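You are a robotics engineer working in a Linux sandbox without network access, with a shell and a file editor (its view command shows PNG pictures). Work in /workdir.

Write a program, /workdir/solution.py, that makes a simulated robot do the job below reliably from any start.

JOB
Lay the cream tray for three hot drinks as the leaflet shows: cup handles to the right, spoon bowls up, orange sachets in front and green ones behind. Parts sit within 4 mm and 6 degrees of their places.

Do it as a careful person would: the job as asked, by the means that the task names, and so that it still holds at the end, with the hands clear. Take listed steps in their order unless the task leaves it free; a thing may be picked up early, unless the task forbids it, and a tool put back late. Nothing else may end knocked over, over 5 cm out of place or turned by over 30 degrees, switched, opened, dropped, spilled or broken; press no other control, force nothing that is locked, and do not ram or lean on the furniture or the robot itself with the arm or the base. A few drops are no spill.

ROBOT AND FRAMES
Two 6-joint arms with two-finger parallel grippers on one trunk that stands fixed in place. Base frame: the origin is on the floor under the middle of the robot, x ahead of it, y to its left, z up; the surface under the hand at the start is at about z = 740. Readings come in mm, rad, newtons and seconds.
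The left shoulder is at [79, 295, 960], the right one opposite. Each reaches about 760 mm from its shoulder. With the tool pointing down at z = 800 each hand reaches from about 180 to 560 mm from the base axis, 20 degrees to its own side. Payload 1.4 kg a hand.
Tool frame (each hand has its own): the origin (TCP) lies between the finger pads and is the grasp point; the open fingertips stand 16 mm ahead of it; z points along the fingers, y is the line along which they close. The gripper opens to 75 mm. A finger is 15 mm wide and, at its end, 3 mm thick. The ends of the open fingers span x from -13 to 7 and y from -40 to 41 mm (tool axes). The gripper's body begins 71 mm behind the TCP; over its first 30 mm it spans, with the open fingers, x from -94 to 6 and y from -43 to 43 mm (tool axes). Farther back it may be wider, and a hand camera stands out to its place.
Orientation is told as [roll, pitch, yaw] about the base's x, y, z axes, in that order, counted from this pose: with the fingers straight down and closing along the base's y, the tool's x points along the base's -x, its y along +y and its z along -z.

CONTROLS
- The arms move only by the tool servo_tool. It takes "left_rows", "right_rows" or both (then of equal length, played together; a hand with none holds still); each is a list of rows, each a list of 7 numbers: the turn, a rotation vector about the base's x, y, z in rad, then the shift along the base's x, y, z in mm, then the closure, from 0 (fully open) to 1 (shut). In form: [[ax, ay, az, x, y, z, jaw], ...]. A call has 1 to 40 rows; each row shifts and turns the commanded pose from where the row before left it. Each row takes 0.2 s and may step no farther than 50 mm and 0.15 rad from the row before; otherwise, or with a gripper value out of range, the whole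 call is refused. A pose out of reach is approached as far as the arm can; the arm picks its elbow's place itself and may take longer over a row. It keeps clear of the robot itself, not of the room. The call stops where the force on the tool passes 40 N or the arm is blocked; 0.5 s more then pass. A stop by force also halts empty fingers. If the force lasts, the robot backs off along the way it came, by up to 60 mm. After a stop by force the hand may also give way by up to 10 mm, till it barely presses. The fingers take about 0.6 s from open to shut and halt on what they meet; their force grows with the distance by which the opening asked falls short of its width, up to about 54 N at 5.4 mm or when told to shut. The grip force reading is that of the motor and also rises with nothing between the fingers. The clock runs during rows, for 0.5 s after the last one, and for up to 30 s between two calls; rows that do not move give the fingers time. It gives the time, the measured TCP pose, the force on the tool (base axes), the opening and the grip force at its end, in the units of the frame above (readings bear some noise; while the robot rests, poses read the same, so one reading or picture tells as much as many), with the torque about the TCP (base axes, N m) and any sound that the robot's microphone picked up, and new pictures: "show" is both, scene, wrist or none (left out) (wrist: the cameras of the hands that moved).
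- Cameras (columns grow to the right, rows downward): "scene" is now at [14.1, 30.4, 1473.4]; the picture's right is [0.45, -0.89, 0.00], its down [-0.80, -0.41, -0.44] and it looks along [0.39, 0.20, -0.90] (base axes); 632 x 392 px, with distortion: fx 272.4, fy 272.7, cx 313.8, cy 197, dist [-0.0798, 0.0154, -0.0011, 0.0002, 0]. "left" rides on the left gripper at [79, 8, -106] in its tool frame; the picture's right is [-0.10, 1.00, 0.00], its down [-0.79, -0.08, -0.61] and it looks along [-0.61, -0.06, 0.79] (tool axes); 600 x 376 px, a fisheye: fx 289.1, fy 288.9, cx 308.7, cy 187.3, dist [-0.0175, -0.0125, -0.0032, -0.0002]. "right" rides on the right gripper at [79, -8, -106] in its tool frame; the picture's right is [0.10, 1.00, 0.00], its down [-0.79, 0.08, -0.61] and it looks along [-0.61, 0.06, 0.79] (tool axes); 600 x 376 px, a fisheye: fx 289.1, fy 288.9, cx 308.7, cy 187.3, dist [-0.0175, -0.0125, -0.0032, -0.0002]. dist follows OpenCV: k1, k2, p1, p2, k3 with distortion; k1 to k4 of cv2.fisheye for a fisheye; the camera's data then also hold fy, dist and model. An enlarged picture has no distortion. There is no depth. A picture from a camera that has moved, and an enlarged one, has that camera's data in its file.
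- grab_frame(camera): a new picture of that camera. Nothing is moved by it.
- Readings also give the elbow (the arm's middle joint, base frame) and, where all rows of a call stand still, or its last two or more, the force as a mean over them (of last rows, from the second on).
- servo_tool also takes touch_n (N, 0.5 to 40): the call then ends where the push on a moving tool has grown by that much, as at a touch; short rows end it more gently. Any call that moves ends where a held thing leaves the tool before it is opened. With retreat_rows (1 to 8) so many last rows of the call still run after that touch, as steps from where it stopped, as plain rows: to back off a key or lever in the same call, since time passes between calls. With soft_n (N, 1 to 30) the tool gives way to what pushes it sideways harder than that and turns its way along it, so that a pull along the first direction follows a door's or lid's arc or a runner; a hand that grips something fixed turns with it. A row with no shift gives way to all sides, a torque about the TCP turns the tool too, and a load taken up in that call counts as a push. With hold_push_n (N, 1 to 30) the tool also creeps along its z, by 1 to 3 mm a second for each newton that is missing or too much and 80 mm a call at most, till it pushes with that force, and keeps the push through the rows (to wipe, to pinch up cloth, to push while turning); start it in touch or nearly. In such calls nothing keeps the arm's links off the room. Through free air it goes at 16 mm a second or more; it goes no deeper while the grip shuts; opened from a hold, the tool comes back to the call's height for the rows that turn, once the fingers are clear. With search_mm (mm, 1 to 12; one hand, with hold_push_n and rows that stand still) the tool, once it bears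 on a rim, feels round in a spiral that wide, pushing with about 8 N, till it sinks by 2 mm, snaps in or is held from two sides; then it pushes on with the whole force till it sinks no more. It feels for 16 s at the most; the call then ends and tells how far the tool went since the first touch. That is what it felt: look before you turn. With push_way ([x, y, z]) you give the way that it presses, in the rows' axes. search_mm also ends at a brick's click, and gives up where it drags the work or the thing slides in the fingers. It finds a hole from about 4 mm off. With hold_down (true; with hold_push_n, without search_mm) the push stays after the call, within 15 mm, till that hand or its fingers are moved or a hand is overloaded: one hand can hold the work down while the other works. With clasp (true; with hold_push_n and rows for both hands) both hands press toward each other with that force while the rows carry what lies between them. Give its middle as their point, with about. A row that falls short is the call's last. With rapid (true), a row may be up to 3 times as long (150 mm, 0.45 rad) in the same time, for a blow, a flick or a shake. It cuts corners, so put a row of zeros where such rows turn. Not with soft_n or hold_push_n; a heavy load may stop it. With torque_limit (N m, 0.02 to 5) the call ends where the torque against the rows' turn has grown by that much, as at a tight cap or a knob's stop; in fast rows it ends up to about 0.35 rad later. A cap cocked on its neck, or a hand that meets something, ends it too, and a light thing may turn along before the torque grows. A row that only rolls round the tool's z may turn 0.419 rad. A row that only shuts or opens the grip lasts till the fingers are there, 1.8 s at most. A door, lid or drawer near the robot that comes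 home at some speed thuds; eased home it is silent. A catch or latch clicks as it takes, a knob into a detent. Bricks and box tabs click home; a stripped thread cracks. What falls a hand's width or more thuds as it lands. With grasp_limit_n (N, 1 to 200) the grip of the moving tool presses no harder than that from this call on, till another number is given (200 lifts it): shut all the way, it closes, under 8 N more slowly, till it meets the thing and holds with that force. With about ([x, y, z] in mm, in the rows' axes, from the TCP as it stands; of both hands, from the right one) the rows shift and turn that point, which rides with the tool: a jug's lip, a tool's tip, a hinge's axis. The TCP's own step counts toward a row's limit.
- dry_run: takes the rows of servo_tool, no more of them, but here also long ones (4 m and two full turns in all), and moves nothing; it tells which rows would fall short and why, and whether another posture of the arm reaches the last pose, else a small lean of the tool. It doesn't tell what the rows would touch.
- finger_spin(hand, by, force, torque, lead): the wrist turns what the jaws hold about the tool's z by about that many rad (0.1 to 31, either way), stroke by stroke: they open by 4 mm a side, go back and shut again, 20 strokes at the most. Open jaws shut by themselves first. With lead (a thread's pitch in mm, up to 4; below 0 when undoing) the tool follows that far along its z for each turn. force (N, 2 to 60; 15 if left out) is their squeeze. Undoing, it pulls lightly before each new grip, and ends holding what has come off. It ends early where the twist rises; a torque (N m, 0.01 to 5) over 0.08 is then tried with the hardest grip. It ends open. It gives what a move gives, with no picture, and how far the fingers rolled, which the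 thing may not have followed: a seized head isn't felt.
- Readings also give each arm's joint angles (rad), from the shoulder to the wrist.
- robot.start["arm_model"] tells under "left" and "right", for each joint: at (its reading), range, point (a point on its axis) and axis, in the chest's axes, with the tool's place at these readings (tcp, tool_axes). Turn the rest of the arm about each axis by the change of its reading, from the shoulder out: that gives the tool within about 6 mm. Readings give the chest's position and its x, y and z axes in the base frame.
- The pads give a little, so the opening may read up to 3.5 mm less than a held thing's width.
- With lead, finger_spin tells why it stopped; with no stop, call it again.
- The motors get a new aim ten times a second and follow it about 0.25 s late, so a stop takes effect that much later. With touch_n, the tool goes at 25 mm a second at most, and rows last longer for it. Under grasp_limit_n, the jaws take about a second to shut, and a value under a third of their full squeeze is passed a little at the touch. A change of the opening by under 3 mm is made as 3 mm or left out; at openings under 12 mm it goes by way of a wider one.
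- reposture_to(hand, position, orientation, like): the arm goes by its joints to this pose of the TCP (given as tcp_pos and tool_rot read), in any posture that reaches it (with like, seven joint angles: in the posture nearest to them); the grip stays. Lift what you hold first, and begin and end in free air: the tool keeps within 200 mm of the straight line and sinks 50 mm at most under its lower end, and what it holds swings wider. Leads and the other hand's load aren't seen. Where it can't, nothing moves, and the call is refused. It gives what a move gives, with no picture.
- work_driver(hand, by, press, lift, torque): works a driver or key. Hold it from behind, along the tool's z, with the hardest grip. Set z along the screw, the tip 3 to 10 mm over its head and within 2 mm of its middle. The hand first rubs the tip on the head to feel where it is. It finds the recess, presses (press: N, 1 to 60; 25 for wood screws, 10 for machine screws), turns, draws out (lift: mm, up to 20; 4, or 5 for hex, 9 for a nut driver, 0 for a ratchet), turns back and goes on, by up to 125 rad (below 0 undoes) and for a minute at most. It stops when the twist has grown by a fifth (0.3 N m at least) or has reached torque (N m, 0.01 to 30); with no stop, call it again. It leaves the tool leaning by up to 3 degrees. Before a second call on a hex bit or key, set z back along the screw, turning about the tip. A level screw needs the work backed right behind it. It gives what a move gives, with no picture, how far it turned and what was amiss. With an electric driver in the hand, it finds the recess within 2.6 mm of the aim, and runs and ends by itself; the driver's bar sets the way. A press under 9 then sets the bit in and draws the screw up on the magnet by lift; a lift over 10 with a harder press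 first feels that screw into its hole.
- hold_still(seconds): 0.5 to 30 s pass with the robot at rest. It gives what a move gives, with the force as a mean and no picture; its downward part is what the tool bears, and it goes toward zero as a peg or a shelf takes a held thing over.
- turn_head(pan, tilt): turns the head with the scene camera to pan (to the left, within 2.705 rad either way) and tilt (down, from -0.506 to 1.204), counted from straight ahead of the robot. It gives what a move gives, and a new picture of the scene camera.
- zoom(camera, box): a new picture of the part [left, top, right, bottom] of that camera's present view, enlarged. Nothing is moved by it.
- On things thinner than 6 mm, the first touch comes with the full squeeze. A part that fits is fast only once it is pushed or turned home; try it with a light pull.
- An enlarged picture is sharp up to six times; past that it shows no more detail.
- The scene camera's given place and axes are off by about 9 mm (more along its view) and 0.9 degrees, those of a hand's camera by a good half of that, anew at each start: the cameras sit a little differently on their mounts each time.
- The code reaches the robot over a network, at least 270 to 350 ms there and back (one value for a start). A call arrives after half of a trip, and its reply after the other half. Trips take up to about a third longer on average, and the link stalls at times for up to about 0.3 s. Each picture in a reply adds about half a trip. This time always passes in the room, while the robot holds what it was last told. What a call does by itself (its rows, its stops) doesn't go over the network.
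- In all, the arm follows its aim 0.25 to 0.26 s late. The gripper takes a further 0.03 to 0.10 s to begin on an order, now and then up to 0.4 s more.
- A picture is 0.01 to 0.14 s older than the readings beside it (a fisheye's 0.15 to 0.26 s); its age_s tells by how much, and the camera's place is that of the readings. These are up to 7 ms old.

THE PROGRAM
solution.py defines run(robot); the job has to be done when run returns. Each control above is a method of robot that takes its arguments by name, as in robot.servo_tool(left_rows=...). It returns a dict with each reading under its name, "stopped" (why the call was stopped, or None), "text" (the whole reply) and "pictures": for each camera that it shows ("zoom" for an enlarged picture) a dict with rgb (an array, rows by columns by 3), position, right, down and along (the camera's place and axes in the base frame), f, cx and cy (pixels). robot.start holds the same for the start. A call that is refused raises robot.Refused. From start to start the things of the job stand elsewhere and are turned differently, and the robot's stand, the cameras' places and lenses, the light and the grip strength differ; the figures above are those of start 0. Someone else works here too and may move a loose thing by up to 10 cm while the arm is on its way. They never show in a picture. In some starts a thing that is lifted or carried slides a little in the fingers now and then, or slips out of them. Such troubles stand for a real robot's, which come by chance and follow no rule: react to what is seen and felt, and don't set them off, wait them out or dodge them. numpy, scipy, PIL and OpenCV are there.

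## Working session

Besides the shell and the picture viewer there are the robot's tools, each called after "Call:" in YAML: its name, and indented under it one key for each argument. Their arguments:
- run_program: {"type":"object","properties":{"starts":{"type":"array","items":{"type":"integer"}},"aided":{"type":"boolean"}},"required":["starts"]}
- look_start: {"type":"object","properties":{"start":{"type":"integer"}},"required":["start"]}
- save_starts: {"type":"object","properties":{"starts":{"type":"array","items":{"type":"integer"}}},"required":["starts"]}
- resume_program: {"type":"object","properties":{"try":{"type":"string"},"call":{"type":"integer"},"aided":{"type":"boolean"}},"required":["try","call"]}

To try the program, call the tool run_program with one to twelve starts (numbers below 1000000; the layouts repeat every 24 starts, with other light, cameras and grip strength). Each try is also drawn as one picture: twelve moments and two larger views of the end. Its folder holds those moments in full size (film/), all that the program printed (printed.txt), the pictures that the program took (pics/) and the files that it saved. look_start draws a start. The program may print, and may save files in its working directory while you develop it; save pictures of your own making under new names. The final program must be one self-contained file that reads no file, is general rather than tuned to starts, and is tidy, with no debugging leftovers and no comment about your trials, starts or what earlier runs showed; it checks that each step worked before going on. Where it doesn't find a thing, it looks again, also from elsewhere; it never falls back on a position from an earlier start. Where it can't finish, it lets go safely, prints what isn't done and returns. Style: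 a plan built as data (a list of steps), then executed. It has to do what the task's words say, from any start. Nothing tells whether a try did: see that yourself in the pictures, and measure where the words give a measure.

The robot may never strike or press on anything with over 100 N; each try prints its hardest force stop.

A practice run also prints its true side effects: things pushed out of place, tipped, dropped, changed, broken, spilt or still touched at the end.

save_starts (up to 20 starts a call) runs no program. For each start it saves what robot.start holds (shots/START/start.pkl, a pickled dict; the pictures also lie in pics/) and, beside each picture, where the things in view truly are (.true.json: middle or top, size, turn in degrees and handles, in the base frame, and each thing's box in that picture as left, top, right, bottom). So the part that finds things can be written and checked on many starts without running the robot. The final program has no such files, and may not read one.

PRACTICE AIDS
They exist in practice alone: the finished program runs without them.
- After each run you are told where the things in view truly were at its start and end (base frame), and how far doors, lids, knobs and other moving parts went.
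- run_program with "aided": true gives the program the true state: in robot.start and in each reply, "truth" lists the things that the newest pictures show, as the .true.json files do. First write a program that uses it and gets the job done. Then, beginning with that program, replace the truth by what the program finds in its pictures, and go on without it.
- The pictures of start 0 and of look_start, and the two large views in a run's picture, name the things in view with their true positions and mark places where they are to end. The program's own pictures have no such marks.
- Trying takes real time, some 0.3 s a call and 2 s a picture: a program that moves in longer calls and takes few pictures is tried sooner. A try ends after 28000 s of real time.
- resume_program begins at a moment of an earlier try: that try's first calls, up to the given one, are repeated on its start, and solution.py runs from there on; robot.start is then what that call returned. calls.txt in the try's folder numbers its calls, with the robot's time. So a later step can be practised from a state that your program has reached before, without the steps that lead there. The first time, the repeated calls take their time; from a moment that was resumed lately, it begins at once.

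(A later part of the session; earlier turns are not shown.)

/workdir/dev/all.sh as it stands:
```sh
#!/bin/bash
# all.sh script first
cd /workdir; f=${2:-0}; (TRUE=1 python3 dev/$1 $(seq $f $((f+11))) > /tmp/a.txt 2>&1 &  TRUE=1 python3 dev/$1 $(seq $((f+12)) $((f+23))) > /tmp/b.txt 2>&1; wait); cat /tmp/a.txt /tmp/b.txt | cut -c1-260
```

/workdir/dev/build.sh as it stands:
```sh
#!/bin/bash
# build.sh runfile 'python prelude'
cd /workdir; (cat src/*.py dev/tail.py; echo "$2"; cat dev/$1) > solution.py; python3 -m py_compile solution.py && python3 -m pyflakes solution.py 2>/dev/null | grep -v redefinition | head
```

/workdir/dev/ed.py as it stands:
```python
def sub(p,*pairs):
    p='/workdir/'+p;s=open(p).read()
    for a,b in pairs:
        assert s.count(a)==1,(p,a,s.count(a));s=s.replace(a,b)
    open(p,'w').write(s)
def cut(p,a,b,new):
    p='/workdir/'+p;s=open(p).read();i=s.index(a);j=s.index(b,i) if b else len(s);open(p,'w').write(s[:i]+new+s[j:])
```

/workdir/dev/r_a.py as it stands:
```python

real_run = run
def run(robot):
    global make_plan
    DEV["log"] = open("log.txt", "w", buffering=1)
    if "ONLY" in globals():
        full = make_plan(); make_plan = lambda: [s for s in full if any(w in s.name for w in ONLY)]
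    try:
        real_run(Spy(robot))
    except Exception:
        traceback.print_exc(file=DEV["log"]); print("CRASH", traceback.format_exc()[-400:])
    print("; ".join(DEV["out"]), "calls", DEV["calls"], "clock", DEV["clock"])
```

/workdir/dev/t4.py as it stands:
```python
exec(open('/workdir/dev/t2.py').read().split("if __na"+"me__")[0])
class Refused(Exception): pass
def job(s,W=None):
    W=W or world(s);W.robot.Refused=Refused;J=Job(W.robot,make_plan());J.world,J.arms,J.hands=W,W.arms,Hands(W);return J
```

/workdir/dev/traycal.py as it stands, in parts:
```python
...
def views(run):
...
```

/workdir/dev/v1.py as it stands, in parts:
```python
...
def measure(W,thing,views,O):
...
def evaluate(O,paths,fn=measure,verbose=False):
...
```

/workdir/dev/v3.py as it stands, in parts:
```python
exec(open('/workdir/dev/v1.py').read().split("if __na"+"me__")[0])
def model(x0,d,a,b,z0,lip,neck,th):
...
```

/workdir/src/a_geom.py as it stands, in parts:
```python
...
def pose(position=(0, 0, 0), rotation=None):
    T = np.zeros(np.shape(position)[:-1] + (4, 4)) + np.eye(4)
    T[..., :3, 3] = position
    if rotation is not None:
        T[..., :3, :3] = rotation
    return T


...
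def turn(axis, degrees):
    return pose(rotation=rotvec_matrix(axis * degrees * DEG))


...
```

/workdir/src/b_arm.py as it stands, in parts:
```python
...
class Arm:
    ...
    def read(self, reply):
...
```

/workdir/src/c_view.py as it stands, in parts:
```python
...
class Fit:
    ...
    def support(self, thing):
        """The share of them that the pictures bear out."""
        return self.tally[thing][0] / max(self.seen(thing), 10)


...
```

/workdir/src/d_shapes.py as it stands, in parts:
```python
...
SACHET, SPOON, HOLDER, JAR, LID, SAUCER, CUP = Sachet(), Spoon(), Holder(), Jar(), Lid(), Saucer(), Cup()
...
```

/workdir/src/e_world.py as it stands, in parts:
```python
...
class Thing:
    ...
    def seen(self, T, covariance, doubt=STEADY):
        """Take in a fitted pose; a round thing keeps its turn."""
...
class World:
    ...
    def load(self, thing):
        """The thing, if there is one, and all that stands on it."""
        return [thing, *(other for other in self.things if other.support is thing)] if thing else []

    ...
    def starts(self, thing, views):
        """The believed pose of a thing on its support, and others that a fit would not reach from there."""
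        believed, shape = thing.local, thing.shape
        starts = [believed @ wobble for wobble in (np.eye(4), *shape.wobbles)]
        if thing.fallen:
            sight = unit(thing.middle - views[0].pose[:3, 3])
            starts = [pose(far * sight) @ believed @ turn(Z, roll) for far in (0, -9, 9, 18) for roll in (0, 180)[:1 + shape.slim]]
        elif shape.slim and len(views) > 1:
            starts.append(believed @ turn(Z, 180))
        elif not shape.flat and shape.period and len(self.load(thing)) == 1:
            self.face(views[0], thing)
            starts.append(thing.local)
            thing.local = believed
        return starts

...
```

```bash
cd /workdir; cat src/d_shapes.py
```

```text
# ------------------------------------------------------------------ shapes
# Each shape has its origin under the middle of its foot, with z up.

TABLE, MAT = 740.0, 749.0
FINGERTIP = 15.5


@dataclass(eq=False)
class Solid:
    """A box, or a cylinder about its z axis."""
    frame: np.ndarray
    half: np.ndarray
    round: bool = False

    def moved(self, T):
        return Solid(T @ self.frame, self.half, self.round)

    def distance(self, points):
        p = np.abs(apply(inverse(self.frame), points))
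        d = p - self.half
        if self.round:
            d = np.stack([np.hypot(p[..., 0], p[..., 1]) - self.half[0], d[..., 2]], -1)
        return np.linalg.norm(np.maximum(d, 0), axis=-1) + np.minimum(d.max(-1), 0)

    def hides(self, points, eye, margin=0.0):
        local, half = inverse(self.frame), self.half + margin
        p = apply(local, points)
        d = apply(local, eye) - p + 1e-7
        near, far = np.sort([(-half - p) / d, (half - p) / d], axis=0)
        near, far = near.max(-1), far.min(-1)
        if self.round:
            length = (d[:, :2] ** 2).sum(1)
            middle = -(p * d)[:, :2].sum(1) / length
            chord = np.sqrt(np.maximum(middle ** 2 - ((p[:, :2] ** 2).sum(1) - half[0] ** 2) / length, 0))
            near, far = np.maximum(near, middle - chord), np.minimum(far, middle + chord)
        return (far > near) & (far > 0) & (near < 1)

    def skin(self):
        """Points all over the surface."""
        axes = [np.linspace(-h, h, int(h / 7) + 2) for h in self.half]
        if self.round:
            points = np.vstack([circle(self.half[0], z, int(self.half[0] / 2) + 6)[0] for z in axes[2]])
        else:
            points = np.array(list(product(*axes)))
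        return apply(self.frame, points)


def block(x, y, half_x, half_y, bottom, top):
    return Solid(shift(x, y, (bottom + top) / 2), np.array([half_x, half_y, (top - bottom) / 2]))


def drum(radius, bottom, top, x=0.0, y=0.0):
    return Solid(shift(x, y, (bottom + top) / 2), np.array([radius, radius, (top - bottom) / 2]), True)


def facing(eye, at, normal):
    """Cosine between a surface's normal and the way to the eye."""
    return (unit(eye - at) * normal).sum(-1)


def circle(radius, z, count):
    """Points, tangents and radial directions of a level circle."""
    a = np.linspace(0, 2 * np.pi, count, endpoint=False)
    radial = np.c_[np.cos(a), np.sin(a), np.zeros(count)]
    return radius * radial + z * Z, radial[:, [1, 0, 2]] * [-1, 1, 0], radial


def ring(radius, z, way, kind, weight=1.0, count=40):
    at, along, radial = circle(radius, z, count)
    return Edges.of(at, along, way * radial, kind, weight)


def segment(a, b, out, kind, weight=1.0, count=8):
    a, b = np.asarray(a, float), np.asarray(b, float)
    return Edges.of(a + ((np.arange(count) + 0.5) / count)[:, None] * (b - a), unit(b - a), out, kind, weight)


def rectangle(centre, half, z):
    """The four sides of a level rectangle: both ends, the outward direction and the half length."""
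    for out, along, a, b in ((X, Y, *half), (-X, Y, *half), (Y, X, *half[::-1]), (-Y, X, *half[::-1])):
        middle = np.array([*centre, z]) + out * a
        yield middle - along * b, middle + along * b, out, b


def turned_outline(profile, eye, kind, count=48):
    """The silhouette of a convex turned body, whose profile (radius, z) runs from bottom to top."""
    profile = np.array(profile, float)
    slopes = [(0, -1)] + [unit([dz, -dr]) for dr, dz in np.diff(profile, axis=0)] + [(0, 1)]
    parts = []
    for (radius, z), below, above in zip(profile, slopes, slopes[1:]):
        at, along, radial = circle(radius, z, count)
        first, second = (n[0] * radial + n[1] * Z for n in (below, above))
        parts.append(Edges.of(at, along, unit(first + second), kind)[facing(eye, at, first) * facing(eye, at, second) < 0])
    for (r0, z0), (r1, z1) in zip(profile, profile[1:]):
        cosine = (r0 + (r1 - r0) / (z1 - z0) * (eye[2] - z0)) / max(norm(eye[:2]), 1e-6)
        for way in (1, -1) if abs(cosine) < 1 else ():
            angle = np.arctan2(eye[1], eye[0]) + way * np.arccos(cosine)
            out = np.array([np.cos(angle), np.sin(angle), 0])
            steps = int((z1 - z0) / 5 * np.sqrt(1 - unit(eye - z0 * Z)[2] ** 2)) + 1
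            parts.append(segment(r0 * out + z0 * Z, r1 * out + z1 * Z, out, kind, 1, steps))
    return Edges.join(parts)


def hull_outline(points, eye, kind, spacing):
    """The silhouette of the convex hull of these points."""
    sight = unit(points.mean(0) - eye)
    plane = np.linalg.svd(sight[None])[2][1:]
    flat = (points - eye) @ plane.T / ((points - eye) @ sight)[:, None] * norm(points.mean(0) - eye)
    order = cv2.convexHull(flat.astype(np.float32), returnPoints=False).ravel()
    order = np.r_[order, order[0]]
    marks = np.r_[0, np.cumsum(np.linalg.norm(np.diff(flat[order], axis=0), axis=1))]
    s = np.linspace(0, marks[-1], int(marks[-1] / spacing) + 4, endpoint=False)
    at, before, after = (np.array([np.interp(s + d, marks[:-1], c, period=marks[-1]) for c in points[order[:-1]].T]).T
                         for d in (0, -0.5, 0.5))
    out = unit(np.cross(after - before, sight))
    return Edges.of(at, unit(after - before), out * np.sign((out * (at - points.mean(0))).sum(1, keepdims=True)), kind)


def near_side(edges, eye):
    return edges[facing(eye, edges.at, unit(edges.at * [1, 1, 0])) > 0.1]


def from_above(edges, eye):
    """The edges of a mouth tell nothing to an eye that sees it edge on."""
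    return edges[facing(eye, edges.at, Z) > 0.2]


def band_outline(inner, outer, bottom, top, eye, kind, count=32):
    """The outer and inner silhouettes of a low ring."""
    parts = []
    for radius, way in ((outer, 1), (inner, -1)):
        at, along, radial = circle(radius, bottom, count)
        away = facing(eye, at, way * radial) < 0
        parts.append(Edges.of(at + np.outer(away, Z) * (top - bottom), along, way * radial, kind, np.where(away, 1, .5)))
    return Edges.join(parts)


def block_outline(half, bottom, top, eye, kind):
    """The top edges of a block, and the lower and upright ones of its silhouette."""
    parts = []
    for a, b, out, length in rectangle((0, 0), half, top):
        parts.append(segment(a, b, out, kind, 1, int(length / 5)))
        if facing(eye, a, out) > 0.1:
            parts.append(segment(a + (bottom - top) * Z, b + (bottom - top) * Z, out, kind, 0.3, int(length / 10)))
    for sx, sy in product((1, -1), repeat=2):
        corner = np.array([sx * half[0], sy * half[1], 0])
        if facing(eye, corner, sx * X) * facing(eye, corner, sy * Y) < 0:
            parts.append(segment(corner, corner + top * Z, unit([sx, sy, 0]), kind, 1, 5))
    return Edges.join(parts)


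def slot_places(x, y):
    """The six slots of a sachet rack, from the front to the back, left before right."""
    return [(x + 27.0 * row, y + 35.0 * column) for row in (-1, 0, 1) for column in (1, -1)]


def slot_edges(x, y, half, z, kind):
    return Edges.join([segment(a, b, -out, kind, 1, 7 if length > 20 else 2) for centre in slot_places(x, y)
                       for a, b, out, length in rectangle(centre, half, z)])


def pinch(azimuth, lean):
    """A tool that closes level. Its camera looks toward the azimuth, and its fingers lean that way."""
    return turn(Z, azimuth) @ turn(Y, -lean) @ DOWN


def tip_at(point, tool):
    """The tool, so turned, with the middle between its fingertips at the point."""
    return pose(point) @ tool @ shift(z=-FINGERTIP)


def rim_grasps(inner, outer, height, depth, flare, leans):
    """Grasps with one finger on each side of a round wall, which flares outward by so many degrees."""
    corners = np.array([(-46, 0, -31), (-15, 0, 3), (-5.5, 0, FINGERTIP), (6.5, 0, FINGERTIP), (6.5, 0, -31)])
    finger, grasps = np.vstack([np.linspace(a, b, 50) for a, b in zip(corners, corners[1:])]), []
    for way, lean in product((90, -90), leans):
        outline = apply(pinch(0, lean), finger)
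        lowest = outline[:, 2].min()
        deep = next(d for d in np.arange(depth, 0, -0.5) if np.ptp(outline[outline[:, 2] < lowest + d, 0]) < 28)
        chord = outline[outline[:, 2] < lowest + deep, 0]
        radius = (outer + np.sqrt(inner ** 2 - np.ptp(chord) ** 2 / 4)) / 2
        wall = shift(radius, 0, height) @ turn(Y, flare) @ turn(Z, way)
        grasps.append(wall @ shift(-(chord.min() + chord.max()) / 2, 0, -deep - lowest) @ pinch(0, lean))
    return grasps


def all_round(grasps):
    return [turn(Z, azimuth) @ grasp for grasp in grasps for azimuth in range(0, 360, 15)]


def low_grasps(heights, tilts, reach):
    """Grasps from above on a thing that lies with its -x side up; the fingertips pass its axis by `reach`."""
    return [shift(z=height) @ turn(Y, -90) @ turn(Z, way) @ tip_at((0, 0, 6 * abs(np.sin(tilt * DEG)) - reach), pinch(0, tilt * s))
            for height, tilt, (way, s) in product(heights, tilts, ((0, 1), (180, -1)))]


def on_its_side(height, middle, step, tilt=90):
    """Poses of a fallen thing, every so many degrees round, with its middle at this height."""
    return [upright(0, 0, height, heading) @ turn(Y, tilt) @ shift(z=-middle) for heading in range(0, 360, step)]


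@dataclass
class Clasp:
    """How the fingers meet a thing, at one grasp or at many. The directions are in tool axes."""
    width: np.ndarray       # of the thing between them
    gap: np.ndarray         # how far they open
    way_in: np.ndarray      # the side from which they come
    way_out: np.ndarray     # and that to which they leave


@dataclass
class Style:
    """A way of lifting a thing: how far it leans toward the robot at these heights, to spare the arm's reach."""
    heights: tuple = (0,)
    leans: tuple = (0,)
    cost: float = 0.0

    def lean(self, height=0.0):
        return np.interp(height, self.heights, self.leans)


class Shape:
    solids = []
    grasps = []             # tool poses in its frame
    low_grasps = []         # further ones for when it has fallen over
    width, breadth = 0.0, 0.0                   # where it is mostly gripped, and right across
    slack, squeeze = 0.0, 0.0                   # how much wider the fingers open; with how many newtons they hold
    depth = 0.0             # how far the fingers go along it
    lift = 35.0             # how far it has to be lifted to be clear of all that stands round it
    wall = 0.0              # how far a thing that stands in it has to be lifted at least
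    rise = 0.0              # how far the hand goes up as it lets go, to keep its lower finger clear
    styles = [Style()]      # the ways of lifting it
    slant = 0.0             # how far its foot is set forward for each degree that it leans in its place
    play = (1.0, 0.5, 1.2, 0.8, 1.2, 1.0)       # how far it may shift and turn in the fingers, in tool axes
    period = 0.0            # the turn after which it looks the same again; 0 if it is round
    rests = [[shift(z=-3)], [shift(z=-5) @ turn(axis, 15) for axis in (X, -X, Y, -Y)]]    # looked for in these, in turn
    falls = []              # and in these when it may have fallen over
    samples = 50            # how many edge points that takes
    tips = True             # whether it is small enough to stand tilted on the mat's edge
    flat = False            # whether it is thin: it lies flat between the fingers, and may lean where it stands
    slim = False            # whether it is long and light: it goes into a narrow hole, and may pass from hand to hand
    adjustable = False      # whether it can be set right where it stands, without being lifted
    twists = (0,)           # the angles by which the closing fingers can turn it where it stands
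    drift = (0.4, 0.4, 0.3, 0.2, 0.2, 0.8)      # how far a fitted pose is still doubted at the next look
    settling = (2, 2, 0.3, 0.7, 0.7, 8)         # how far it may have moved in its place
    wobbles = []            # the turns there, if any, that a fit would not find by itself

    def __init__(self):
        self.skin = np.vstack([solid.skin() for solid in self.solids])
        self.middle = (self.skin.min(0) + self.skin.max(0)) / 2 * Z
        self.grasps, self.low_grasps = (np.reshape(grasps, (-1, 4, 4)) for grasps in (self.grasps, self.low_grasps))
        self.radius = np.linalg.norm(self.skin - self.middle, axis=1).max()

    def body(self, eye, colour):
        raise NotImplementedError

    def across(self, grasps):
        """Which of these grasps span its whole breadth."""
        return np.zeros(grasps.shape[:-2], bool)

    def clasp(self, grasps):
        """The fingers come and go along its axis, as far as that lies in their plane, or else lengthwise."""
        across = self.across(grasps)
        width = np.where(across, self.breadth, self.width)
        way = np.where((across | self.slim)[..., None], -Z, unit(grasps[..., 2, :3] * [1, 0, 1]))
        return Clasp(width, np.minimum(width + self.slack, FULL_OPENING), way, way)

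    def awkwardness(self, grasps):
        """The cost of these grasps as such."""
        return 3.0 * self.across(grasps)

    def turnable(self, grasps):
        """Which of these grasps can twist it."""
        return np.zeros(len(grasps), bool)

    def marks(self, eye, colour):
        """The edges that tell the turn of a round body."""
        return None

    def edges(self, eye, colour):
        return Edges.join([part for part in (self.body(eye, colour), self.marks(eye, colour)) if part is not None])


class Furniture(Shape):
    """The large things that stand level and are not carried."""
    rests = [[turn(Z, yaw) for yaw in yaws] for yaws in ((-5, 0, 5), (-20, -15, -10, 10, 15, 20))]
    period, tips, drift = 180.0, False, (0.5, 0.5, 0.2, 0.05, 0.05, 0.3)


class Tray(Furniture):
    FLOOR = 4.6
    SAUCER_RINGS = {"red": (-61.7, 128.0), "green": (-61.7, 0.0), "blue": (-61.7, -128.0)}
    HOLDER_RING = (72.3, 148.7)
    JAR_RINGS = {"white": (75.3, -92.15), "yellow": (75.3, -158.15)}
    RINGS = ([(*at, 32.5, 35.5, 2.1) for at in SAUCER_RINGS.values()] + [(*HOLDER_RING, 37.6, 40.2, 6.2)]
             + [(*at, 28.6, 31.4, 6.1) for at in JAR_RINGS.values()])
    RACK, RACK_HALF, RACK_TOP = (72.3, 21.0), (43.8, 71.9), 38.0
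    rests, samples = [[turn(Z, yaw) for yaw in yaws] for yaws in ((-3, 0, 3), (-12, -9, -6, 6, 9, 12))], 90

    def __init__(self):
        self.rack = block(*self.RACK, *self.RACK_HALF, 0, self.RACK_TOP)
        self.solids = ([self.rack, block(0, 0, 129.6, 199.8, -5, self.FLOOR - 1)]
                       + [block(127.1 * s, 0, 2.5, 199.8, 0, 19.7) for s in (1, -1)]
                       + [block(0, 197.3 * s, 129.6, 2.5, 0, 19.7) for s in (1, -1)]
                       + [drum(outer, 0, self.FLOOR + height, x, y) for x, y, _, outer, height in self.RINGS])
        super().__init__()

    def body(self, eye, colour):
        parts = [slot_edges(*self.RACK, (7.55, 32.5), self.RACK_TOP, BRIGHT)]
        for x, y, inner, outer, height in self.RINGS:
            parts.append(band_outline(inner, outer, self.FLOOR, self.FLOOR + height, eye - [x, y, 0], DARK).moved(shift(x, y)))
        for a, b, out, _ in rectangle(self.RACK, self.RACK_HALF, self.RACK_TOP):
            front = facing(eye, a, out) > 0
            drop = (self.FLOOR - self.RACK_TOP) * Z * front
            parts.append(segment(a + drop, b + drop, out, DARK, .5 if front else 1, 16))
        for a, b, out, _ in rectangle((0, 0), (127.6, 197.8), 17.7):
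            rim = segment(0.93 * a + 0.07 * b, 0.07 * a + 0.93 * b, out, BRIGHT, 0.7, 30)
            bulge = unit(np.cross(rim.along, eye - rim.at))
            rim.at = rim.at + 2.0 * bulge * np.sign(bulge @ out)[:, None]
            parts.append(rim[facing(eye, rim.at, out) < 0.05])
        edges = Edges.join(parts)
        return edges[~self.rack.hides(edges.at, eye, -0.5)]


class SachetBox(Furniture):
    FLOOR, TOP = 4.0, 37.8
    solids = [block(0, 0, 44.1, 71.8, 0, TOP)]

    def body(self, eye, colour):
        return Edges.join([block_outline((44.1, 71.8), 1.8, self.TOP, eye, colour),
                           slot_edges(0, 0, (7.94, 32.65), self.TOP, ANY)])


class FullSachetBox(SachetBox):
    """The box as it looks with all six sachets in it."""
    samples = 90

    def body(self, eye, colour):
        places = [shift(x, y, self.FLOOR) for x, y in slot_places(0, 0)]
        edges = Edges.join([super().body(eye, colour)]
                           + [SACHET.body(apply(inverse(T), eye), ANY).moved(T) for T in places])
        blocks = self.solids + [SACHET.solids[0].moved(T) for T in places]
        return edges[~np.any([solid.hides(edges.at + 6 * unit(eye - edges.at), eye) for solid in blocks], axis=0)]


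class SpoonStand(Furniture):
    FLOOR, TOP, HOLES = 4.0, 45.5, (-42.0, 0.0, 42.0)
    solids = [block(0, 0, 60.2, 16.9, 0, TOP)]

    def body(self, eye, colour):
        return Edges.join([block_outline((60.2, 16.9), 0.5, self.TOP, eye, ANY)]
                          + [ring(5.55, self.TOP, 1, DARK, 1, 10).moved(shift(x)) for x in self.HOLES])


class Leaflet(Furniture):
    SHEET = turn(Y, 28)
    solids = [block(12, 0, 16, 213, 0, 300).moved(SHEET), block(85, 0, 70, 213, 0, 100)]
    rests = [[upright(0, 0, TABLE - MAT, yaw) for yaw in range(-21, 22, 3)]]

    def body(self, eye, colour):
        sides = [segment(a, b, out, BRIGHT if out[0] else ANY, 1, 20)
                 for a, b, out, _ in rectangle((148.5, 0), (148.5, 210), 0)]
        return Edges.join(sides).moved(self.SHEET @ turn(Y, -90))


class Sachet(Shape):
    HEIGHT = 82.0
    solids = [block(0, 0, 3.5, 30, 0, HEIGHT)]
    grasps = [turn(Z, way) @ shift(offset, 0, height) @ pinch(0, lean) for way in (90, -90)
              for lean in range(-60, 71, 5) for offset, height in ((0, 69), (-11, 70), (11, 70), (-18, 72))]
    low_grasps = low_grasps((30, 41, 52), range(-30, 31, 15), -0.5)
    rests, falls = [], [on_its_side(8, 41, 8)]
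    width, breadth, slack, squeeze, depth, lift = 7.0, 59.0, 10.0, 10.0, 30.0, 92.0
    styles = [Style((54, 84), (0, 12)), Style((0, 30, 92), (0, 10, 14), 2), Style((0, 30, 92), (2.5, 12, 17), 4)]
    play, drift = (1.5, 0.2, 1.5, 0.3, 2.0, 0.4), (0.4, 0.4, 0.1, 0.2, 0.4, 0.4)
    period, flat, adjustable, slant = 180.0, True, True, -0.4
    settling, wobbles = (2, 2, 0.3, 0.7, 2, 3), [turn(Y, 4), turn(Y, -4)]

    def across(self, grasps):
        return np.abs(grasps[..., 1, 1]) > 0.6

    def awkwardness(self, grasps):
        return np.where(self.across(grasps), 3, (grasps[..., 1, 3] / 14) ** 2)

    def body(self, eye, colour):
        face, openness = np.sign(eye[0]) * 3.0, abs(unit(eye - 49 * Z)[0])
        parts = [segment((0, -28, 82.5), (0, 28, 82.5), Z, colour, 1, 14), segment((0, -28, 0), (0, 28, 0), -Z, ANY, 0.5, 10)]
        z = np.arange(2.0, 82.0, 4.0)
        for s in (1, -1):
            at = np.c_[0 * z, s * (27.8 + 2.2 * (z / 41 - 1) ** 2), z]
            parts.append(Edges.of(at, Z, s * Y, np.where(z > 49, colour, ANY), np.where(z > 49, 1, 0.5)))
        parts += [segment((face, -16, 49.3), (face, 16, 49.3), -Z, colour, 0.5, 8),
                  ring(9.5, 0, 1, colour, 0.5, 12).moved(shift(face, 0, 36.3) @ turn(Y, 90))]
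        return Edges.join(parts)[:None if openness > 0.25 else 0]       # edge on, its bulge hides its seams


class Spoon(Shape):
    """The hollow of its bowl faces along -x."""
    HEIGHT = 122.0
    BOWL = np.vstack([(x, 0, 105) + circle(size, 0, 32)[0][:, [2, 0, 1]] * (0, 11.2, 17)
                      for x, size in ((-2.2, 1), (-1.2, 1), (0.35, 0.9), (1.6, 0.64), (2.3, 0.3))])
    HANDLE = np.array([(x, s * y, z) for x, s in product((-1.6, 1.6), (1, -1))
                       for y, z in ((2.0, 0), (4.0, 2), (4.8, 6), (4.5, 40), (2.7, 89))])
    solids = [block(0, 0, 2, 5, 0, 88), block(0, 0, 3, 11.5, 88, HEIGHT)]
    low_grasps = low_grasps((25, 37, 49, 61, 72), range(-30, 31, 15), -1.0)
    rests, falls = [], [on_its_side(7, 61, 6)]
    width, breadth, slack, squeeze, depth, lift = 5.0, 22.5, 11.0, 15.0, 22.0, 52.0
    styles = [Style((54, 84), (0, 7)), Style((0, 22, 50, 82), (0, 3, 7, 11), 2),
              Style((0, 22, 50, 82), (1.1, 4.5, 8.5, 13), 5), Style((0, 22, 50, 82), (2.5, 6, 10, 15), 8)]
    play, drift = (1.5, 0.5, 1.5, 1.0, 3.0, 2.0), (0.4, 0.4, 0.1, 0.6, 0.6, 2.0)
    period, flat, slim, adjustable, slant, twists = 360.0, True, True, True, 0.2, (0, 15, -15, 30, -30)
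    settling = (1.5, 1.5, 0.3, 2, 2, 4)
    wobbles = [turn(axis, 3.5) for axis in (X, -X, Y, -Y)] + [turn(Y, 7), turn(Y, -7)]

    def __init__(self):
        def grasps(ways, heights, leans):
            return [turn(Z, way) @ tip_at((8 * np.sin(lean * DEG), 0, height - 8 * np.cos(lean * DEG)), pinch(0, lean))
                    for way, height, lean in product(ways, heights, leans)]
        hand = hand_spheres(3.2, 0)
        on_handle = grasps((90, -90, 0, 180), (58, 66, 74), (-105, -90, -75, -60, -50, -40, 75, 90, 105))
        on_edges = [shift(-1.5) @ grasp for grasp in grasps((0, 180), [105], range(-30, 61, 10))]
        self.grasps = grasps((90, -90), [106], range(-90, 91, 10)) + on_edges + [
            grasp for grasp in on_handle if (cdist(self.BOWL, apply(grasp, hand[:, :3])) - hand[:, 3]).min() > 3]
        super().__init__()

    def across(self, grasps):
        return (np.abs(grasps[..., 1, 1]) > 0.6) & (grasps[..., 2, 3] > 95)

    def turnable(self, grasps):
        return (np.abs(grasps[:, 0, 1]) > 0.9) & (grasps[:, 2, 3] < 88)

    def body(self, eye, colour):
        bowl, handle = hull_outline(self.BOWL, eye, ANY, 3.0), hull_outline(self.HANDLE, eye, ANY, 4.0)
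        behind_bowl = block(0, 0, 2.3, 9, 89, 120).hides(handle.at, eye)
        return Edges.join([bowl[bowl.at[:, 2] > 89], handle[(handle.at[:, 2] < 87) & ~behind_bowl]])


class Can(Shape):
    """A straight vessel. It is taken by its rim, or by its sides when it has fallen over."""

    def across(self, grasps):
        return np.abs((grasps[..., :3, 1] * grasps[..., :3, 3]).sum(-1)) < 12


class Holder(Can):
    FLOOR, HEIGHT, TUBE_TOP = 3.0, 72.0, 55.8
    TUBES = [turn(Z, azimuth) @ shift(19.0) for azimuth in (0, -120, 120)]
    solids = [drum(36, 0, HEIGHT)]
    grasps = all_round(rim_grasps(32.8, 36, HEIGHT, 12, 0, range(-40, 71, 10)))
    low_grasps, falls = low_grasps((36, 46), range(20, 61, 10), 9), [on_its_side(33, 36, 15)]
    width, breadth, slack, squeeze, depth, wall = 5.5, 71.0, 12.5, 25.0, 13.0, 82.0
    period, drift, wobbles = 120.0, (0.4, 0.4, 0.3, 0.2, 0.2, 2.0), [turn(Z, 8), turn(Z, -8)]

    def body(self, eye, colour):
        outer, inner = turned_outline([(36, 68), (36, 72)], eye, DARK), band_outline(32.8, 36, 68, 72, eye, ANY, 48)[48:]
        return Edges.join([near_side(ring(35.2, 1, 1, colour), eye), turned_outline([(35.3, 1), (35.3, 10)], eye, colour, 0),
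                           turned_outline([(35.0, 10), (35.0, 66)], eye, colour, 0), outer[outer.at[:, 2] > 71],
                           from_above(inner, eye)])

    def marks(self, eye, colour):
        parts = []
        for tube in self.TUBES:
            near = apply(inverse(tube), eye)
            parts += [part.moved(tube) for part in (
                ring(9.4, self.TUBE_TOP, 1, ANY, 1, 28), near_side(ring(8.4, self.TUBE_TOP, -1, BRIGHT, 1, 28), near),
                turned_outline([(9.4, 30), (9.4, self.TUBE_TOP)], near, DARK, 0))]
        edges = Edges.join(parts)
        mouth = edges.at + (eye - edges.at) * (self.HEIGHT - edges.at[:, 2:]) / (eye[2] - edges.at[:, 2:])
        behind = [drum(9.0, 0, self.TUBE_TOP - 0.5).moved(tube).hides(edges.at, eye) for tube in self.TUBES]
        return edges[(np.hypot(mouth[:, 0], mouth[:, 1]) < 32) & ~np.any(behind, axis=0) & (eye[2] > self.HEIGHT)]


class FullHolder(Holder):
    """With spoons in it there is no room at its rim: the fingers come from the side and span it."""
    grasps = all_round([shift(z=69) @ pinch(0, lean) @ shift(3) for lean in range(0, 51, 10)])
    breadth, squeeze, depth = 72.0, 15.0, 34.0
    play, adjustable = (1.0, 1.0, 1.0, 1.0, 1.0, 1.0), True

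    def clasp(self, grasps):
        up = unit(grasps[..., 2, :3] * [1, 0, 1])
        return replace(super().clasp(grasps), way_in=unit(np.cross(up, Y) + 0.35 * up), way_out=up)


class Jar(Can):
    HEIGHT = 50.5
    solids = [drum(27.15, 0, HEIGHT)]
    grasps = all_round(rim_grasps(23.4, 27.15, HEIGHT, 13, 0, range(-50, 61, 10)))
    low_grasps, falls = low_grasps((22, 32), range(20, 61, 10), 8), [on_its_side(24, 25, 15)]
    width, breadth, slack, squeeze, depth = 6.0, 54.3, 12.0, 30.0, 14.0

    def body(self, eye, colour):
        mouth = Edges.join([near_side(ring(27.0, self.HEIGHT, 1, BRIGHT), eye), ring(23.4, self.HEIGHT, -1, BRIGHT)])
        return Edges.join([turned_outline([(26.8, 1), (27.0, self.HEIGHT)], eye, colour), from_above(mouth, eye)])


class Lid(Shape):
    SEAT, HEIGHT = 6.7, 31.0
    solids = [drum(28.5, 0, 14), drum(8, 14, HEIGHT)]
    grasps = all_round([tip_at((5 * np.sin(lean * DEG), 0, 17 + 5 * abs(np.sin(lean * DEG))), pinch(0, lean))
                        for lean in range(-20, 41, 10)])
    width, slack, squeeze, depth = 16.0, 16.0, 15.0, 15.0

    def body(self, eye, colour):
        disc = ring(27.2, 9.8, 1, colour, 1, 48)
        disc.kind = np.where(facing(eye, disc.at, disc.out) > 0.3, BRIGHT, colour)
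        return Edges.join([disc[~self.solids[1].hides(disc.at, eye, 1)], ring(6, 31, 1, ANY, 0.3, 12),
                           turned_outline([(8, 17), (8, 28)], eye, ANY, 0)])


class Saucer(Shape):
    WELL, HEIGHT = 4.7, 20.4
    solids = [drum(54.6, 12, HEIGHT), drum(45, 0, 12)]
    grasps = all_round([shift(54.6, 0, 19.4) @ turn(Y, 55) @ turn(Z, way) @ tip_at((-2.5 + 0.17 * lean, 0, -14 + 0.08 * lean), pinch(0, lean))
                        for way in (90, -90) for lean in (0, 12, 24)])
    width, slack, squeeze, depth, rise = 3.0, 9.5, 30.0, 14.0, 5.0

    def body(self, eye, colour):
        return turned_outline([(30, 1), (54.6, 18.9), (54.6, self.HEIGHT)], eye, colour, 72)


class Cup(Shape):
    HEIGHT = 52.7
    PROFILE = [(19.5, 0), (25, 8), (29.6, 15), (32.5, 25), (34.6, 38), (36.08, HEIGHT)]
    HANDLE = np.array([(36, 0, 44), (42, 0, 45.2), (48, 0, 45), (52.5, 0, 42.7), (55, 0, 39), (55.3, 0, 34.5), (54, 0, 30),
                       (47, 0, 25.5), (40, 0, 22.3), (34, 0, 19.8)], float)
    solids = [drum(36.1, 20, HEIGHT), drum(32, 0, 20), block(46, 0, 13, 3.5, 18, 49)]
    grasps = [grasp for grasp in all_round(rim_grasps(32.6, 36.1, HEIGHT, 17, 5, range(-10, 51, 10))) if grasp[0, 3] < 18]
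    falls = [on_its_side(32, 26, 15, 80)]
    width, slack, squeeze, depth = 5.5, 14.5, 30.0, 18.0
    period, wobbles = 360.0, [turn(Z, 8), turn(Z, -8)]

    def body(self, eye, colour):
        mouth = ring(32.56, self.HEIGHT, -1, colour, 1, 48)
        return Edges.join([turned_outline(self.PROFILE, eye, colour), from_above(mouth, eye)])

    def marks(self, eye, colour):
        at = np.vstack([self.HANDLE[:-1] + share * np.diff(self.HANDLE, axis=0) for share in (0.25, 0.75)])
        along = unit(np.vstack([np.diff(self.HANDLE, axis=0)] * 2))
        out = unit(np.cross(along, eye - at))
        edges = Edges.join([Edges.of(at + 3.5 * way * out, along, way * out, ANY) for way in (1, -1)])
        return edges[~drum(36.5, 15, self.HEIGHT).hides(edges.at, eye)]


class Fingers(Shape):
    """The outline of both fingers as the hand's camera sees it, in the tool frame."""

    def __init__(self, width):
        self.width = width

    def body(self, eye, colour):
        parts = []
        for s in (1, -1):
            def edge(a, b, out, count):
                return segment(*([x, s * (self.width / 2 + y), z] for x, y, z in (a, b)), out, DARK, 1, count)
            parts += [edge((6, 2.96, 13), (6, 7.5, -12.4), s * Y, 14), edge((6, 7.5, -12.4), (6, 23.4, -50.6), s * Y, 20),
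                      edge((6, 23.4, -53), (6, 23.4, -63), s * Y, 5), edge((6, .8, 14.3), (6, 2, 14.3), Z, 3)]
            if self.width > 35:
                parts += [edge((5, .23, 15), (-5, .23, 15), -s * Y, 5), edge((-6, .23, 14), (-15, -.1, 3), -s * Y, 6),
                          edge((-15, -.1, 3), (-46, 2, -31), -s * Y, 14)]
        return Edges.join(parts)


TRAY, BOX, FULL_BOX, STAND, LEAFLET = Tray(), SachetBox(), FullSachetBox(), SpoonStand(), Leaflet()
SACHET, SPOON, HOLDER, JAR, LID, SAUCER, CUP = Sachet(), Spoon(), Holder(), Jar(), Lid(), Saucer(), Cup()
FULL_HOLDER = FullHolder()
```

```bash
cd /workdir; time dev/all.sh smoke.py 0
```

```text
0 0 [420 270] 761 [0.7  1.45]
1 1 [466 186] 813 [0.65 1.44] psac14l osac11l psac18l rel sspo24rH rel sspo26rH
2 2 [420 220] 780 [0.75 1.5 ] rsau11l
3 3 [420 220] 780 [0.75 1.49]
4 4 [470 170] 852 [0.7  1.39] gsac10l psac16l osac12l gsac10l rel psac23r> psac9l sspo28rH rel
5 5 [416 235] 761 [0.68 1.35] sspo11l rsau11l
6 6 [420 170] 813 [0.7  1.45] psac10l psac9l rsau9l
7 7 [416 301] 760 [0.7  1.48]
8 8 [412 152] 778 [0.65 1.46] psac10r psac10l sspo27rH rsau11l
9 9 [420 220] 782 [0.76 1.44]
10 10 [470 170] 859 [0.7  1.38] gsac10l psac16l osac12l gsac10l rel psac23l rel sspo28r>H sspo26rH
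11 11 [420 170] 817 [0.63 1.45] psac10l psac9l rsau11l
12 12 [470 170] 851 [0.7  1.39] gsac10l psac16l osac12l gsac10l rel psac23r> psac9l sspo28rH rel
13 13 [470 120] 890 [0.71 1.38] gsac11l psac11l osac16l gsac11l psac21r> psac10l osac20r> osac10l sspo20rH rel sspo26rH
14 14 [470 141] 934 [0.65 1.39] gsac10l psac10l osac13l gsac10l psac21r> psac10l osac10l sspo29r>H sspo26rH
15 15 [420 270] 741 [0.7  1.44] sspo9l sspo20l rsau10l
16 16 [418 208] 781 [0.71 1.47] rsau11l
17 17 [420 270] 740 [0.73 1.49] sspo9l sspo20l rsau10l
18 18 [420 120] 780 [0.7 1.4] psac9r psac12l
19 19 [468 241] 812 [0.64 1.46] psac10l osac10l gsac23r> rel psac18l osac24r> osac12l
20 20 [420 170] 815 [0.78 1.45] psac10l psac9l rsau10l
21 21 [420 270] 760 [0.71 1.44] sspo9l rsau10l
22 22 [470 133] 889 [0.63 1.36] gsac11l psac11l osac14l gsac10l psac22r> psac10l osac20r> osac10l sspo22rH rel
23 23 [470 220] 815 [0.64 1.47] gsac10l psac12l osac11l gsac21r> psac21l osac24r> osac13l sspo21rH rel
real	6m21.860s
user	12m6.243s
sys	0m11.844s
```

```bash
cd /workdir; cat dev/v0.py dev/v1.py dev/t4.py dev/t2.py; ls runs | tail -12; ls runs/034_start109 | head -40
```

```text
exec(open('/workdir/dev/t4.py').read())
def sample(path):
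    run,n=path.split('runs/')[1].split('/');s=int(run.split('start')[1]);W=load(f'{run}/c{n[1:]}',s%24);D=pickle.load(open(path,'rb'));views=[]
    for d in D['views']:
        v=View.__new__(View);v.__dict__.update(d);v.rgb=d['rgb'].astype(np.float32);v.gradients={};v.arm={'left':W.arms[0],'right':W.arms[1],None:None}[d['arm']];views.append(v)
    T=D['truth'];tr=[x for x in T if 'tray' in x['name']][0];M=W.tray.pose@inverse(upright(*tr['centre'][:2],749,tr['yaw']+90))
    h=get(W,'holder');L=W.load(h);tru=[]
    for t in L:
        c=[x for x in T if t.name in x['name']]
        x=min(c,key=lambda x:norm(apply(M,x['centre'])-t.middle)) if c else None
        tru.append(None if x is None or norm(apply(M,x['centre'])-t.middle)>14 else (apply(M,x['centre']),x['yaw']+90+yaw_of(M),x['tilt']))
    return W,views,L,tru
ALL=sorted(glob.glob('/workdir/runs/034_start*/v*.pkl'))
if __name__=='__main__':
    print(len(ALL),Counter(p.split('/')[-2] for p in ALL))
    ims=[]
    for p in (ALL[20],ALL[-6]):
        W,views,L,tru=sample(p);print(p,[getattr(v,'tag',0) for v in views],[v.rgb.shape for v in views],tru)
        for v in views[:4]: ims.append(draw(W,v,L,.8 if v.arm else 1.9,crop=(L[0].middle+35*Z,185)))
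    grid(ims,4)
exec(open('/workdir/dev/v0.py').read().split("if __na"+"me__")[0])
def shrink(v,k):
    if not v.arm or k==1: return v
    w=View.__new__(View);w.__dict__.update(v.__dict__);n=int(600*k);k=n/600;w.rgb=cv2.resize(v.rgb,(n,n),interpolation=cv2.INTER_AREA);w.width=w.height=n;w.focal=v.focal*k;w.centre=(v.centre+.5)*k-.5;w.gradients={};return w
def measure(W,thing,views,O):
    out=[]
    for each in W.load(thing):
        before,attempts=(each.local,each.covariance),[]
        st=O.get('st',(1.5,1.5,.3,2,2,4)) if each.shape is SPOON else (2,2,.3,.5,.5,6)
        for wobble in [np.eye(4),*each.shape.wobbles]:
            each.local,each.covariance=before[0]@wobble,spread(st)
            fit=W.fit(views,[each],O.get('r',WIDE))
            attempts.append((fit.support(each)-2.5*bool(attempts)/max(fit.seen(each),1),fit,each.pose))
        _,fit,T=max(attempts,key=lambda a:a[0])
        each.local,each.covariance=before
        if each is thing:
            P=[t.pose for t in W.load(thing)[1:]];each.seen(T,fit.covariance[6:,6:])
            if O.get('cam'):
                for v in views[1:]: W.fit([v],[],NEAR,[thing],spread((.7,.7,.7,.1,.1,.1)))
        else:
            each.seen(T,fit.covariance[6:,6:])
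            if O.get('second'): each.covariance=spread(O['second']);fit=W.fit(views[1:],[each],O.get('r2',NEAR))
        out.append((fit.support(each),fit.seen(each)))
    return out
N=np.array([[91.3,148.7],[62.8,132.2],[62.8,165.2]])
def evaluate(O,paths,fn=measure,verbose=False):
    E=[]
    for p in paths:
        W,views,L,tru=sample(p);tags=[getattr(v,'tag',0) for v in views]
        vs=[views[0]]*O.get('head',1)+[shrink(views[tags.index(t)],O.get('k',1)) for t in O['tags'] if t in tags]
        S=fn(W,L[0],vs,O) if not O.get('none') else [(0,0)]*4
        for t,x,s in zip(L,tru,S):
            if x is None: continue
            k=3 if t is L[0] else np.linalg.norm(N-apply(inverse(W.tray.pose),t.middle)[:2],axis=1).argmin()
            E.append((k,*(t.middle-x[0])[:2],wrap(yaw_of(t.pose)-x[1]+(0 if k==3 else 90)-(0 if k==3 else 90),120 if k==3 else 360),tilt_of(t.pose)-x[2],*s))
            if verbose and (abs(E[-1][3])>3 or norm(E[-1][1:3])>2): print(p[-20:],np.array(E[-1]))
    E=np.array(E);print(O)
    for k in range(4): e=E[E[:,0]==k][:,1:];print('  ','BRLH'[k],len(e),e.mean(0).round(1),e.std(0)[:4].round(1),np.abs(e[:,:4]).max(0).round(1),e[:,4].min().round(2))
P=[p for i,p in enumerate(ALL) if '109' not in p or i%3==0]
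A,B,C,D=(12,90,15),(12,-90,15),(12,90,0),(22,60,10)
if __name__=='__main__':
    for O in eval(sys.argv[1]): t0=time.time();evaluate(O,P,verbose=len(sys.argv)>2);print(time.time()-t0)
exec(open('/workdir/dev/t2.py').read().split("if __na"+"me__")[0])
class Refused(Exception): pass
def job(s,W=None):
    W=W or world(s);W.robot.Refused=Refused;J=Job(W.robot,make_plan());J.world,J.arms,J.hands=W,W.arms,Hands(W);return J
exec(open('/workdir/dev/lib.py').read())
def world(s):
    F=FakeScene(s);W=World(F,[Arm(F,'left'),Arm(F,'right')]);things,cam=pickle.load(open(f'/workdir/dev/cache/w{s}.pkl','rb'))
    W.scene=View(F.L['scene'],cam);SH={type(x).__name__:x for x in (TRAY,BOX,FULL_BOX,STAND,LEAFLET,SACHET,SPOON,HOLDER,JAR,LID,SAUCER,CUP)}
    for n,sh,c,T in things: t=Thing(n,SH[sh],c);t.put(T,(.8,.8,.5,.5,.5,1));W.things.append(t)
    W.tray=W.things[0];W.balance(W.scene);tr=F.truth[0];W.TT=W.tray.pose@inverse(upright(*tr['centre'][:2],749,tr['yaw']+90))
    if os.environ.get('TRUE'):
        M=inverse(W.TT)
        for t in W.things: t.pose=M@t.pose
    for t in W.things:
        if t.shape.flat: t.put(t.pose,(.8,.8,.2,.5,.5,1),get(W,'box' if t.shape is SACHET else 'stand'))
    return W
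def load(path,s=0):
    D=pickle.load(open(glob.glob(f'/workdir/runs/{path}')[0],'rb'));F=FakeScene(s);W=World(F,[Arm(F,'left'),Arm(F,'right')]);W.scene=View(F.L['scene'],D['scene'])
    SH={type(x).__name__:x for x in (TRAY,BOX,FULL_BOX,STAND,LEAFLET,SACHET,SPOON,HOLDER,JAR,LID,SAUCER,CUP,FULL_HOLDER)}
    W.things=[Thing(n,SH[sh],c,T,C) for n,sh,c,T,C in D['things']];W.tray=W.things[0]
    for t,k in sorted(zip(W.things,D.get('supports',[])),key=lambda e:e[1] or 0):
        if k is not None: T=t.pose;t.support=W.things[k];t.pose=T
    W.whites={None:D['whites'][None]}
    for a,(e,C,q) in zip(W.arms,D['arms']): a.errors,a.covariance,a.q=e,C,q;a.reading=a.chain.tool(q);a.update()
    return W
def get(W,n): return [t for t in W.things if n in t.name][0]
def true_pose(W,n,sh):
    x=[x for x in W.robot.truth if n in x['name']][0];return W.TT@upright(*x['centre'],x['yaw']+(90 if sh is HOLDER else 0))@shift(*-sh.middle-(12*X if sh is CUP else 0))
if __name__=='__main__':
    ims=[]
    W=world(4);t=get(W,'box');v=W.close_up(t);ims.append(draw(W,v,[t],1.4,crop=(t.middle,250)));ims.append(draw(W,v,[x for x in W.things if 'sachet' in x.name],1.4,crop=(t.middle,250)))
    t=get(W,'stand');v=W.close_up(t);ims.append(draw(W,v,[t]+[x for x in W.things if 'spoon' in x.name],1.5,crop=(t.middle+[0,0,30],250)))
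    W=world(11);t=get(W,'red saucer');t.pose=true_pose(W,'red saucer',SAUCER);v=W.close_up(t);ims.append(draw(W,v,[t],1.7,crop=(t.middle,250)))
    t=get(W,'holder');t.pose=true_pose(W,'holder',HOLDER);v=W.close_up(t);ims.append(draw(W,v,[t],2,crop=(t.middle,250)))
    W=world(17);t=get(W,'holder');v=W.close_up(t);ims.append(draw(W,v,[t],2,crop=(t.middle,250)))
    grid(ims,3)
033_start124
033_start128
033_start133
033_start136
033_start139
033_start143
034_start109
034_start128
034_start136
034_start139
034_start145
034_start150
c01.pkl
c02.pkl
c03.pkl
c04.pkl
c05.pkl
c06.pkl
c07.pkl
c08.pkl
c09.pkl
c10.pkl
c11.pkl
c12.pkl
c13.pkl
c14.pkl
c15.pkl
c16.pkl
c17.pkl
c18.pkl
c19.pkl
c20.pkl
c21.pkl
c22.pkl
c23.pkl
c24.pkl
c25.pkl
c26.pkl
c27.pkl
c28.pkl
c29.pkl
c30.pkl
c31.pkl
c32.pkl
c33.pkl
calls.txt
end.pkl
film
film.png
forces.npy
log.txt
look001a.jpg
```

```bash
cd /workdir; cat > dev/v4.py <<'EOF'
exec(open('/workdir/dev/v1.py').read().split("if __na"+"me__==")[0].replace("""exec(open('/workdir/dev/v0.py').read().split("if __na"+"me__")[0])""","")) if 0 else None
exec(open('/workdir/dev/v0.py').read().split("if __na"+"me__")[0])
src=open('/workdir/dev/v1.py').read().split('\n',1)[1].split("if __na"+"me__")[0];exec(src)
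def real(W,thing,views,O):
    W.zoom=lambda *a:views[0];out=[]
    global note
    def note(*a):
        if a[0]=='measure':
            _,e,fit,att=a;out.append((fit.support(e),fit.seen(e)))
            if e.shape is SPOON and len(views)>1:
                m=max(x[0] for x in att[:-1]);MARG.append(m-att[-1][0])
    if O.get('flip'):
        for t in W.load(thing)[1:]: t.pose=t.pose@turn(Z,180)
    W.measure(thing,views[1:]);return out
MARG=[]
O=eval(sys.argv[1]);t0=time.time();evaluate(O,P,real,True);print(time.time()-t0,np.sort(MARG).round(2))
EOF
(python3 dev/v4.py "dict(tags=[(12,90,15),(12,-90,15)])" > /tmp/a.txt 2>&1 & python3 dev/v4.py "dict(tags=[(12,90,15),(12,-90,15)],flip=1)" > /tmp/b.txt 2>&1; wait); cat /tmp/a.txt; tail -22 /tmp/b.txt
```

```text
034_start109/v07.pkl [ 2.    1.7  -1.25 -1.2  -0.09  0.79 67.  ]
034_start109/v31.pkl [  3.     2.01  -0.3    0.48   0.     0.6  414.  ]
034_start128/v02.pkl [ 0.   -0.19 -0.59 -3.32 -0.05  0.8  65.  ]
034_start136/v01.pkl [ 0.    0.06 -0.05 -3.5  -0.89  0.85 72.  ]
034_start136/v02.pkl [ 0.   -0.4  -0.25 -3.34  0.66  0.81 64.  ]
034_start136/v05.pkl [ 0.    0.16 -0.54 -3.85  0.23  0.8  64.  ]
034_start145/v03.pkl [ 0.   -0.63  0.42 -3.43 -0.46  0.82 65.  ]
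034_start145/v05.pkl [ 0.    0.19 -0.06 -4.79 -1.24  0.85 67.  ]
{'tags': [(12, 90, 15), (12, -90, 15)]}
   B 37 [-0.3 -0.1 -1.3 -0.4  0.8 63.1] [0.6 0.5 1.5 0.8] [1.8 1.1 4.8 2.3] 0.69
   R 30 [ 0.6  0.1  0.7  0.1  0.8 71.7] [0.6 0.5 0.8 0.5] [1.6 1.3 2.8 1.1] 0.64
   L 18 [ 0.5 -0.5 -0.3  0.   0.8 67.3] [0.8 0.5 0.6 0.4] [1.7 1.3 1.4 0.8] 0.71
   H 37 [  0.6  -0.1   0.2   0.    0.7 458.6] [0.6 0.4 0.5 0. ] [2.  1.1 1.3 0. ] 0.59
65.81526803970337 [0.   0.01 0.01 0.03 0.04 0.05 0.06 0.06 0.07 0.11 0.11 0.11 0.12 0.12 0.12 0.12 0.13 0.13 0.14 0.14 0.14 0.15 0.15 0.15 0.15 0.15 0.16 0.16 0.17 0.17 0.17 0.17 0.17
 0.18 0.18 0.18 0.19 0.19 0.2  0.2  0.2  0.2  0.2  0.2  0.21 0.21 0.22 0.22 0.22 0.23 0.23 0.23 0.23 0.24 0.24 0.25 0.25 0.26 0.26 0.26 0.26 0.27 0.27 0.28 0.28 0.28
 0.28 0.29 0.29 0.29 0.29 0.3  0.3  0.31 0.31 0.32 0.32 0.33 0.33 0.33 0.34 0.36 0.37 0.4  0.4  0.4 ]
034_start128/v02.pkl [   1.      1.     -0.11 -179.77    1.61    0.8    70.  ]
034_start128/v03.pkl [  0.    -1.74   0.04 179.91   0.41   0.77  73.  ]
034_start136/v01.pkl [ 0.    0.03 -0.06 -3.59 -0.85  0.85 72.  ]
034_start136/v02.pkl [ 0.   -0.36 -0.23 -3.59  0.63  0.83 64.  ]
034_start136/v03.pkl [  0.    -2.63  -0.4  179.39   1.83   0.87  70.  ]
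034_start136/v04.pkl [  1.     1.08   1.99 178.44   0.14   0.73  70.  ]
034_start136/v05.pkl [ 0.    0.16 -0.54 -3.88  0.23  0.8  64.  ]
034_start139/v02.pkl [  0.    -2.38  -0.31 175.39   1.82   0.83  60.  ]
034_start139/v03.pkl [   0.     -2.88    0.83 -178.71    0.45    0.77   64.  ]
034_start145/v03.pkl [  0.    -1.95   1.13 178.47   0.02   0.83  71.  ]
034_start145/v05.pkl [  0.    -1.38  -0.23 178.49  -2.23   0.82  73.  ]
034_start145/v06.pkl [  0.    -2.31   0.15 179.85  -2.09   0.85  75.  ]
034_start150/v03.pkl [   0.     -7.71    0.   -176.67    6.79    0.73   56.  ]
{'tags': [(12, 90, 15), (12, -90, 15)], 'flip': 1}
   B 37 [-0.9 -0.1  8.8 -0.1  0.8 64.5] [ 1.5  0.5 92.4  1.5] [  7.7   1.1 179.9   6.8] 0.69
   R 30 [ 0.7  0.2  0.6  0.2  0.8 71.6] [ 0.6  0.5 46.3  0.5] [  1.6   2.  179.8   1.6] 0.68
   L 18 [  0.3  -0.6 -10.1   0.2   0.8  67.2] [ 1.   0.6 40.5  0.8] [  1.8   1.8 177.    2.9] 0.58
   H 37 [  0.6  -0.1   0.2   0.    0.7 458.6] [0.6 0.4 0.5 0. ] [2.  1.1 1.3 0. ] 0.59
66.19862604141235 [-0.34 -0.28 -0.26 -0.26 -0.25 -0.23 -0.22 -0.22 -0.21 -0.21 -0.2  -0.19 -0.19 -0.19 -0.18 -0.18 -0.18 -0.18 -0.17 -0.17 -0.17 -0.17 -0.17 -0.17 -0.16 -0.16 -0.16 -0.15
 -0.15 -0.14 -0.14 -0.14 -0.13 -0.13 -0.12 -0.12 -0.11 -0.11 -0.11 -0.11 -0.1  -0.1  -0.1  -0.1  -0.1  -0.1  -0.1  -0.09 -0.09 -0.09 -0.08 -0.08 -0.08 -0.08 -0.08 -0.08
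 -0.06 -0.06 -0.06 -0.05 -0.05 -0.05 -0.05 -0.05 -0.04 -0.04 -0.03 -0.03 -0.03 -0.03 -0.01 -0.    0.    0.01  0.01  0.02  0.02  0.03  0.03  0.04  0.04  0.05  0.05  0.05
  0.05  0.07]
```

```bash
cd /workdir; cat > dev/e.py <<'EOF'
from ed import *
sub('src/e_world.py',("        elif shape.slim and len(views) > 1:\n","        elif shape.slim and thing.last is not None:     # one that has been lost may have got turned about\n"))
EOF
cd dev; python3 e.py; cd ..; dev/build.sh r_a.py ''; grep -c . solution.py
```

```text
2310
```

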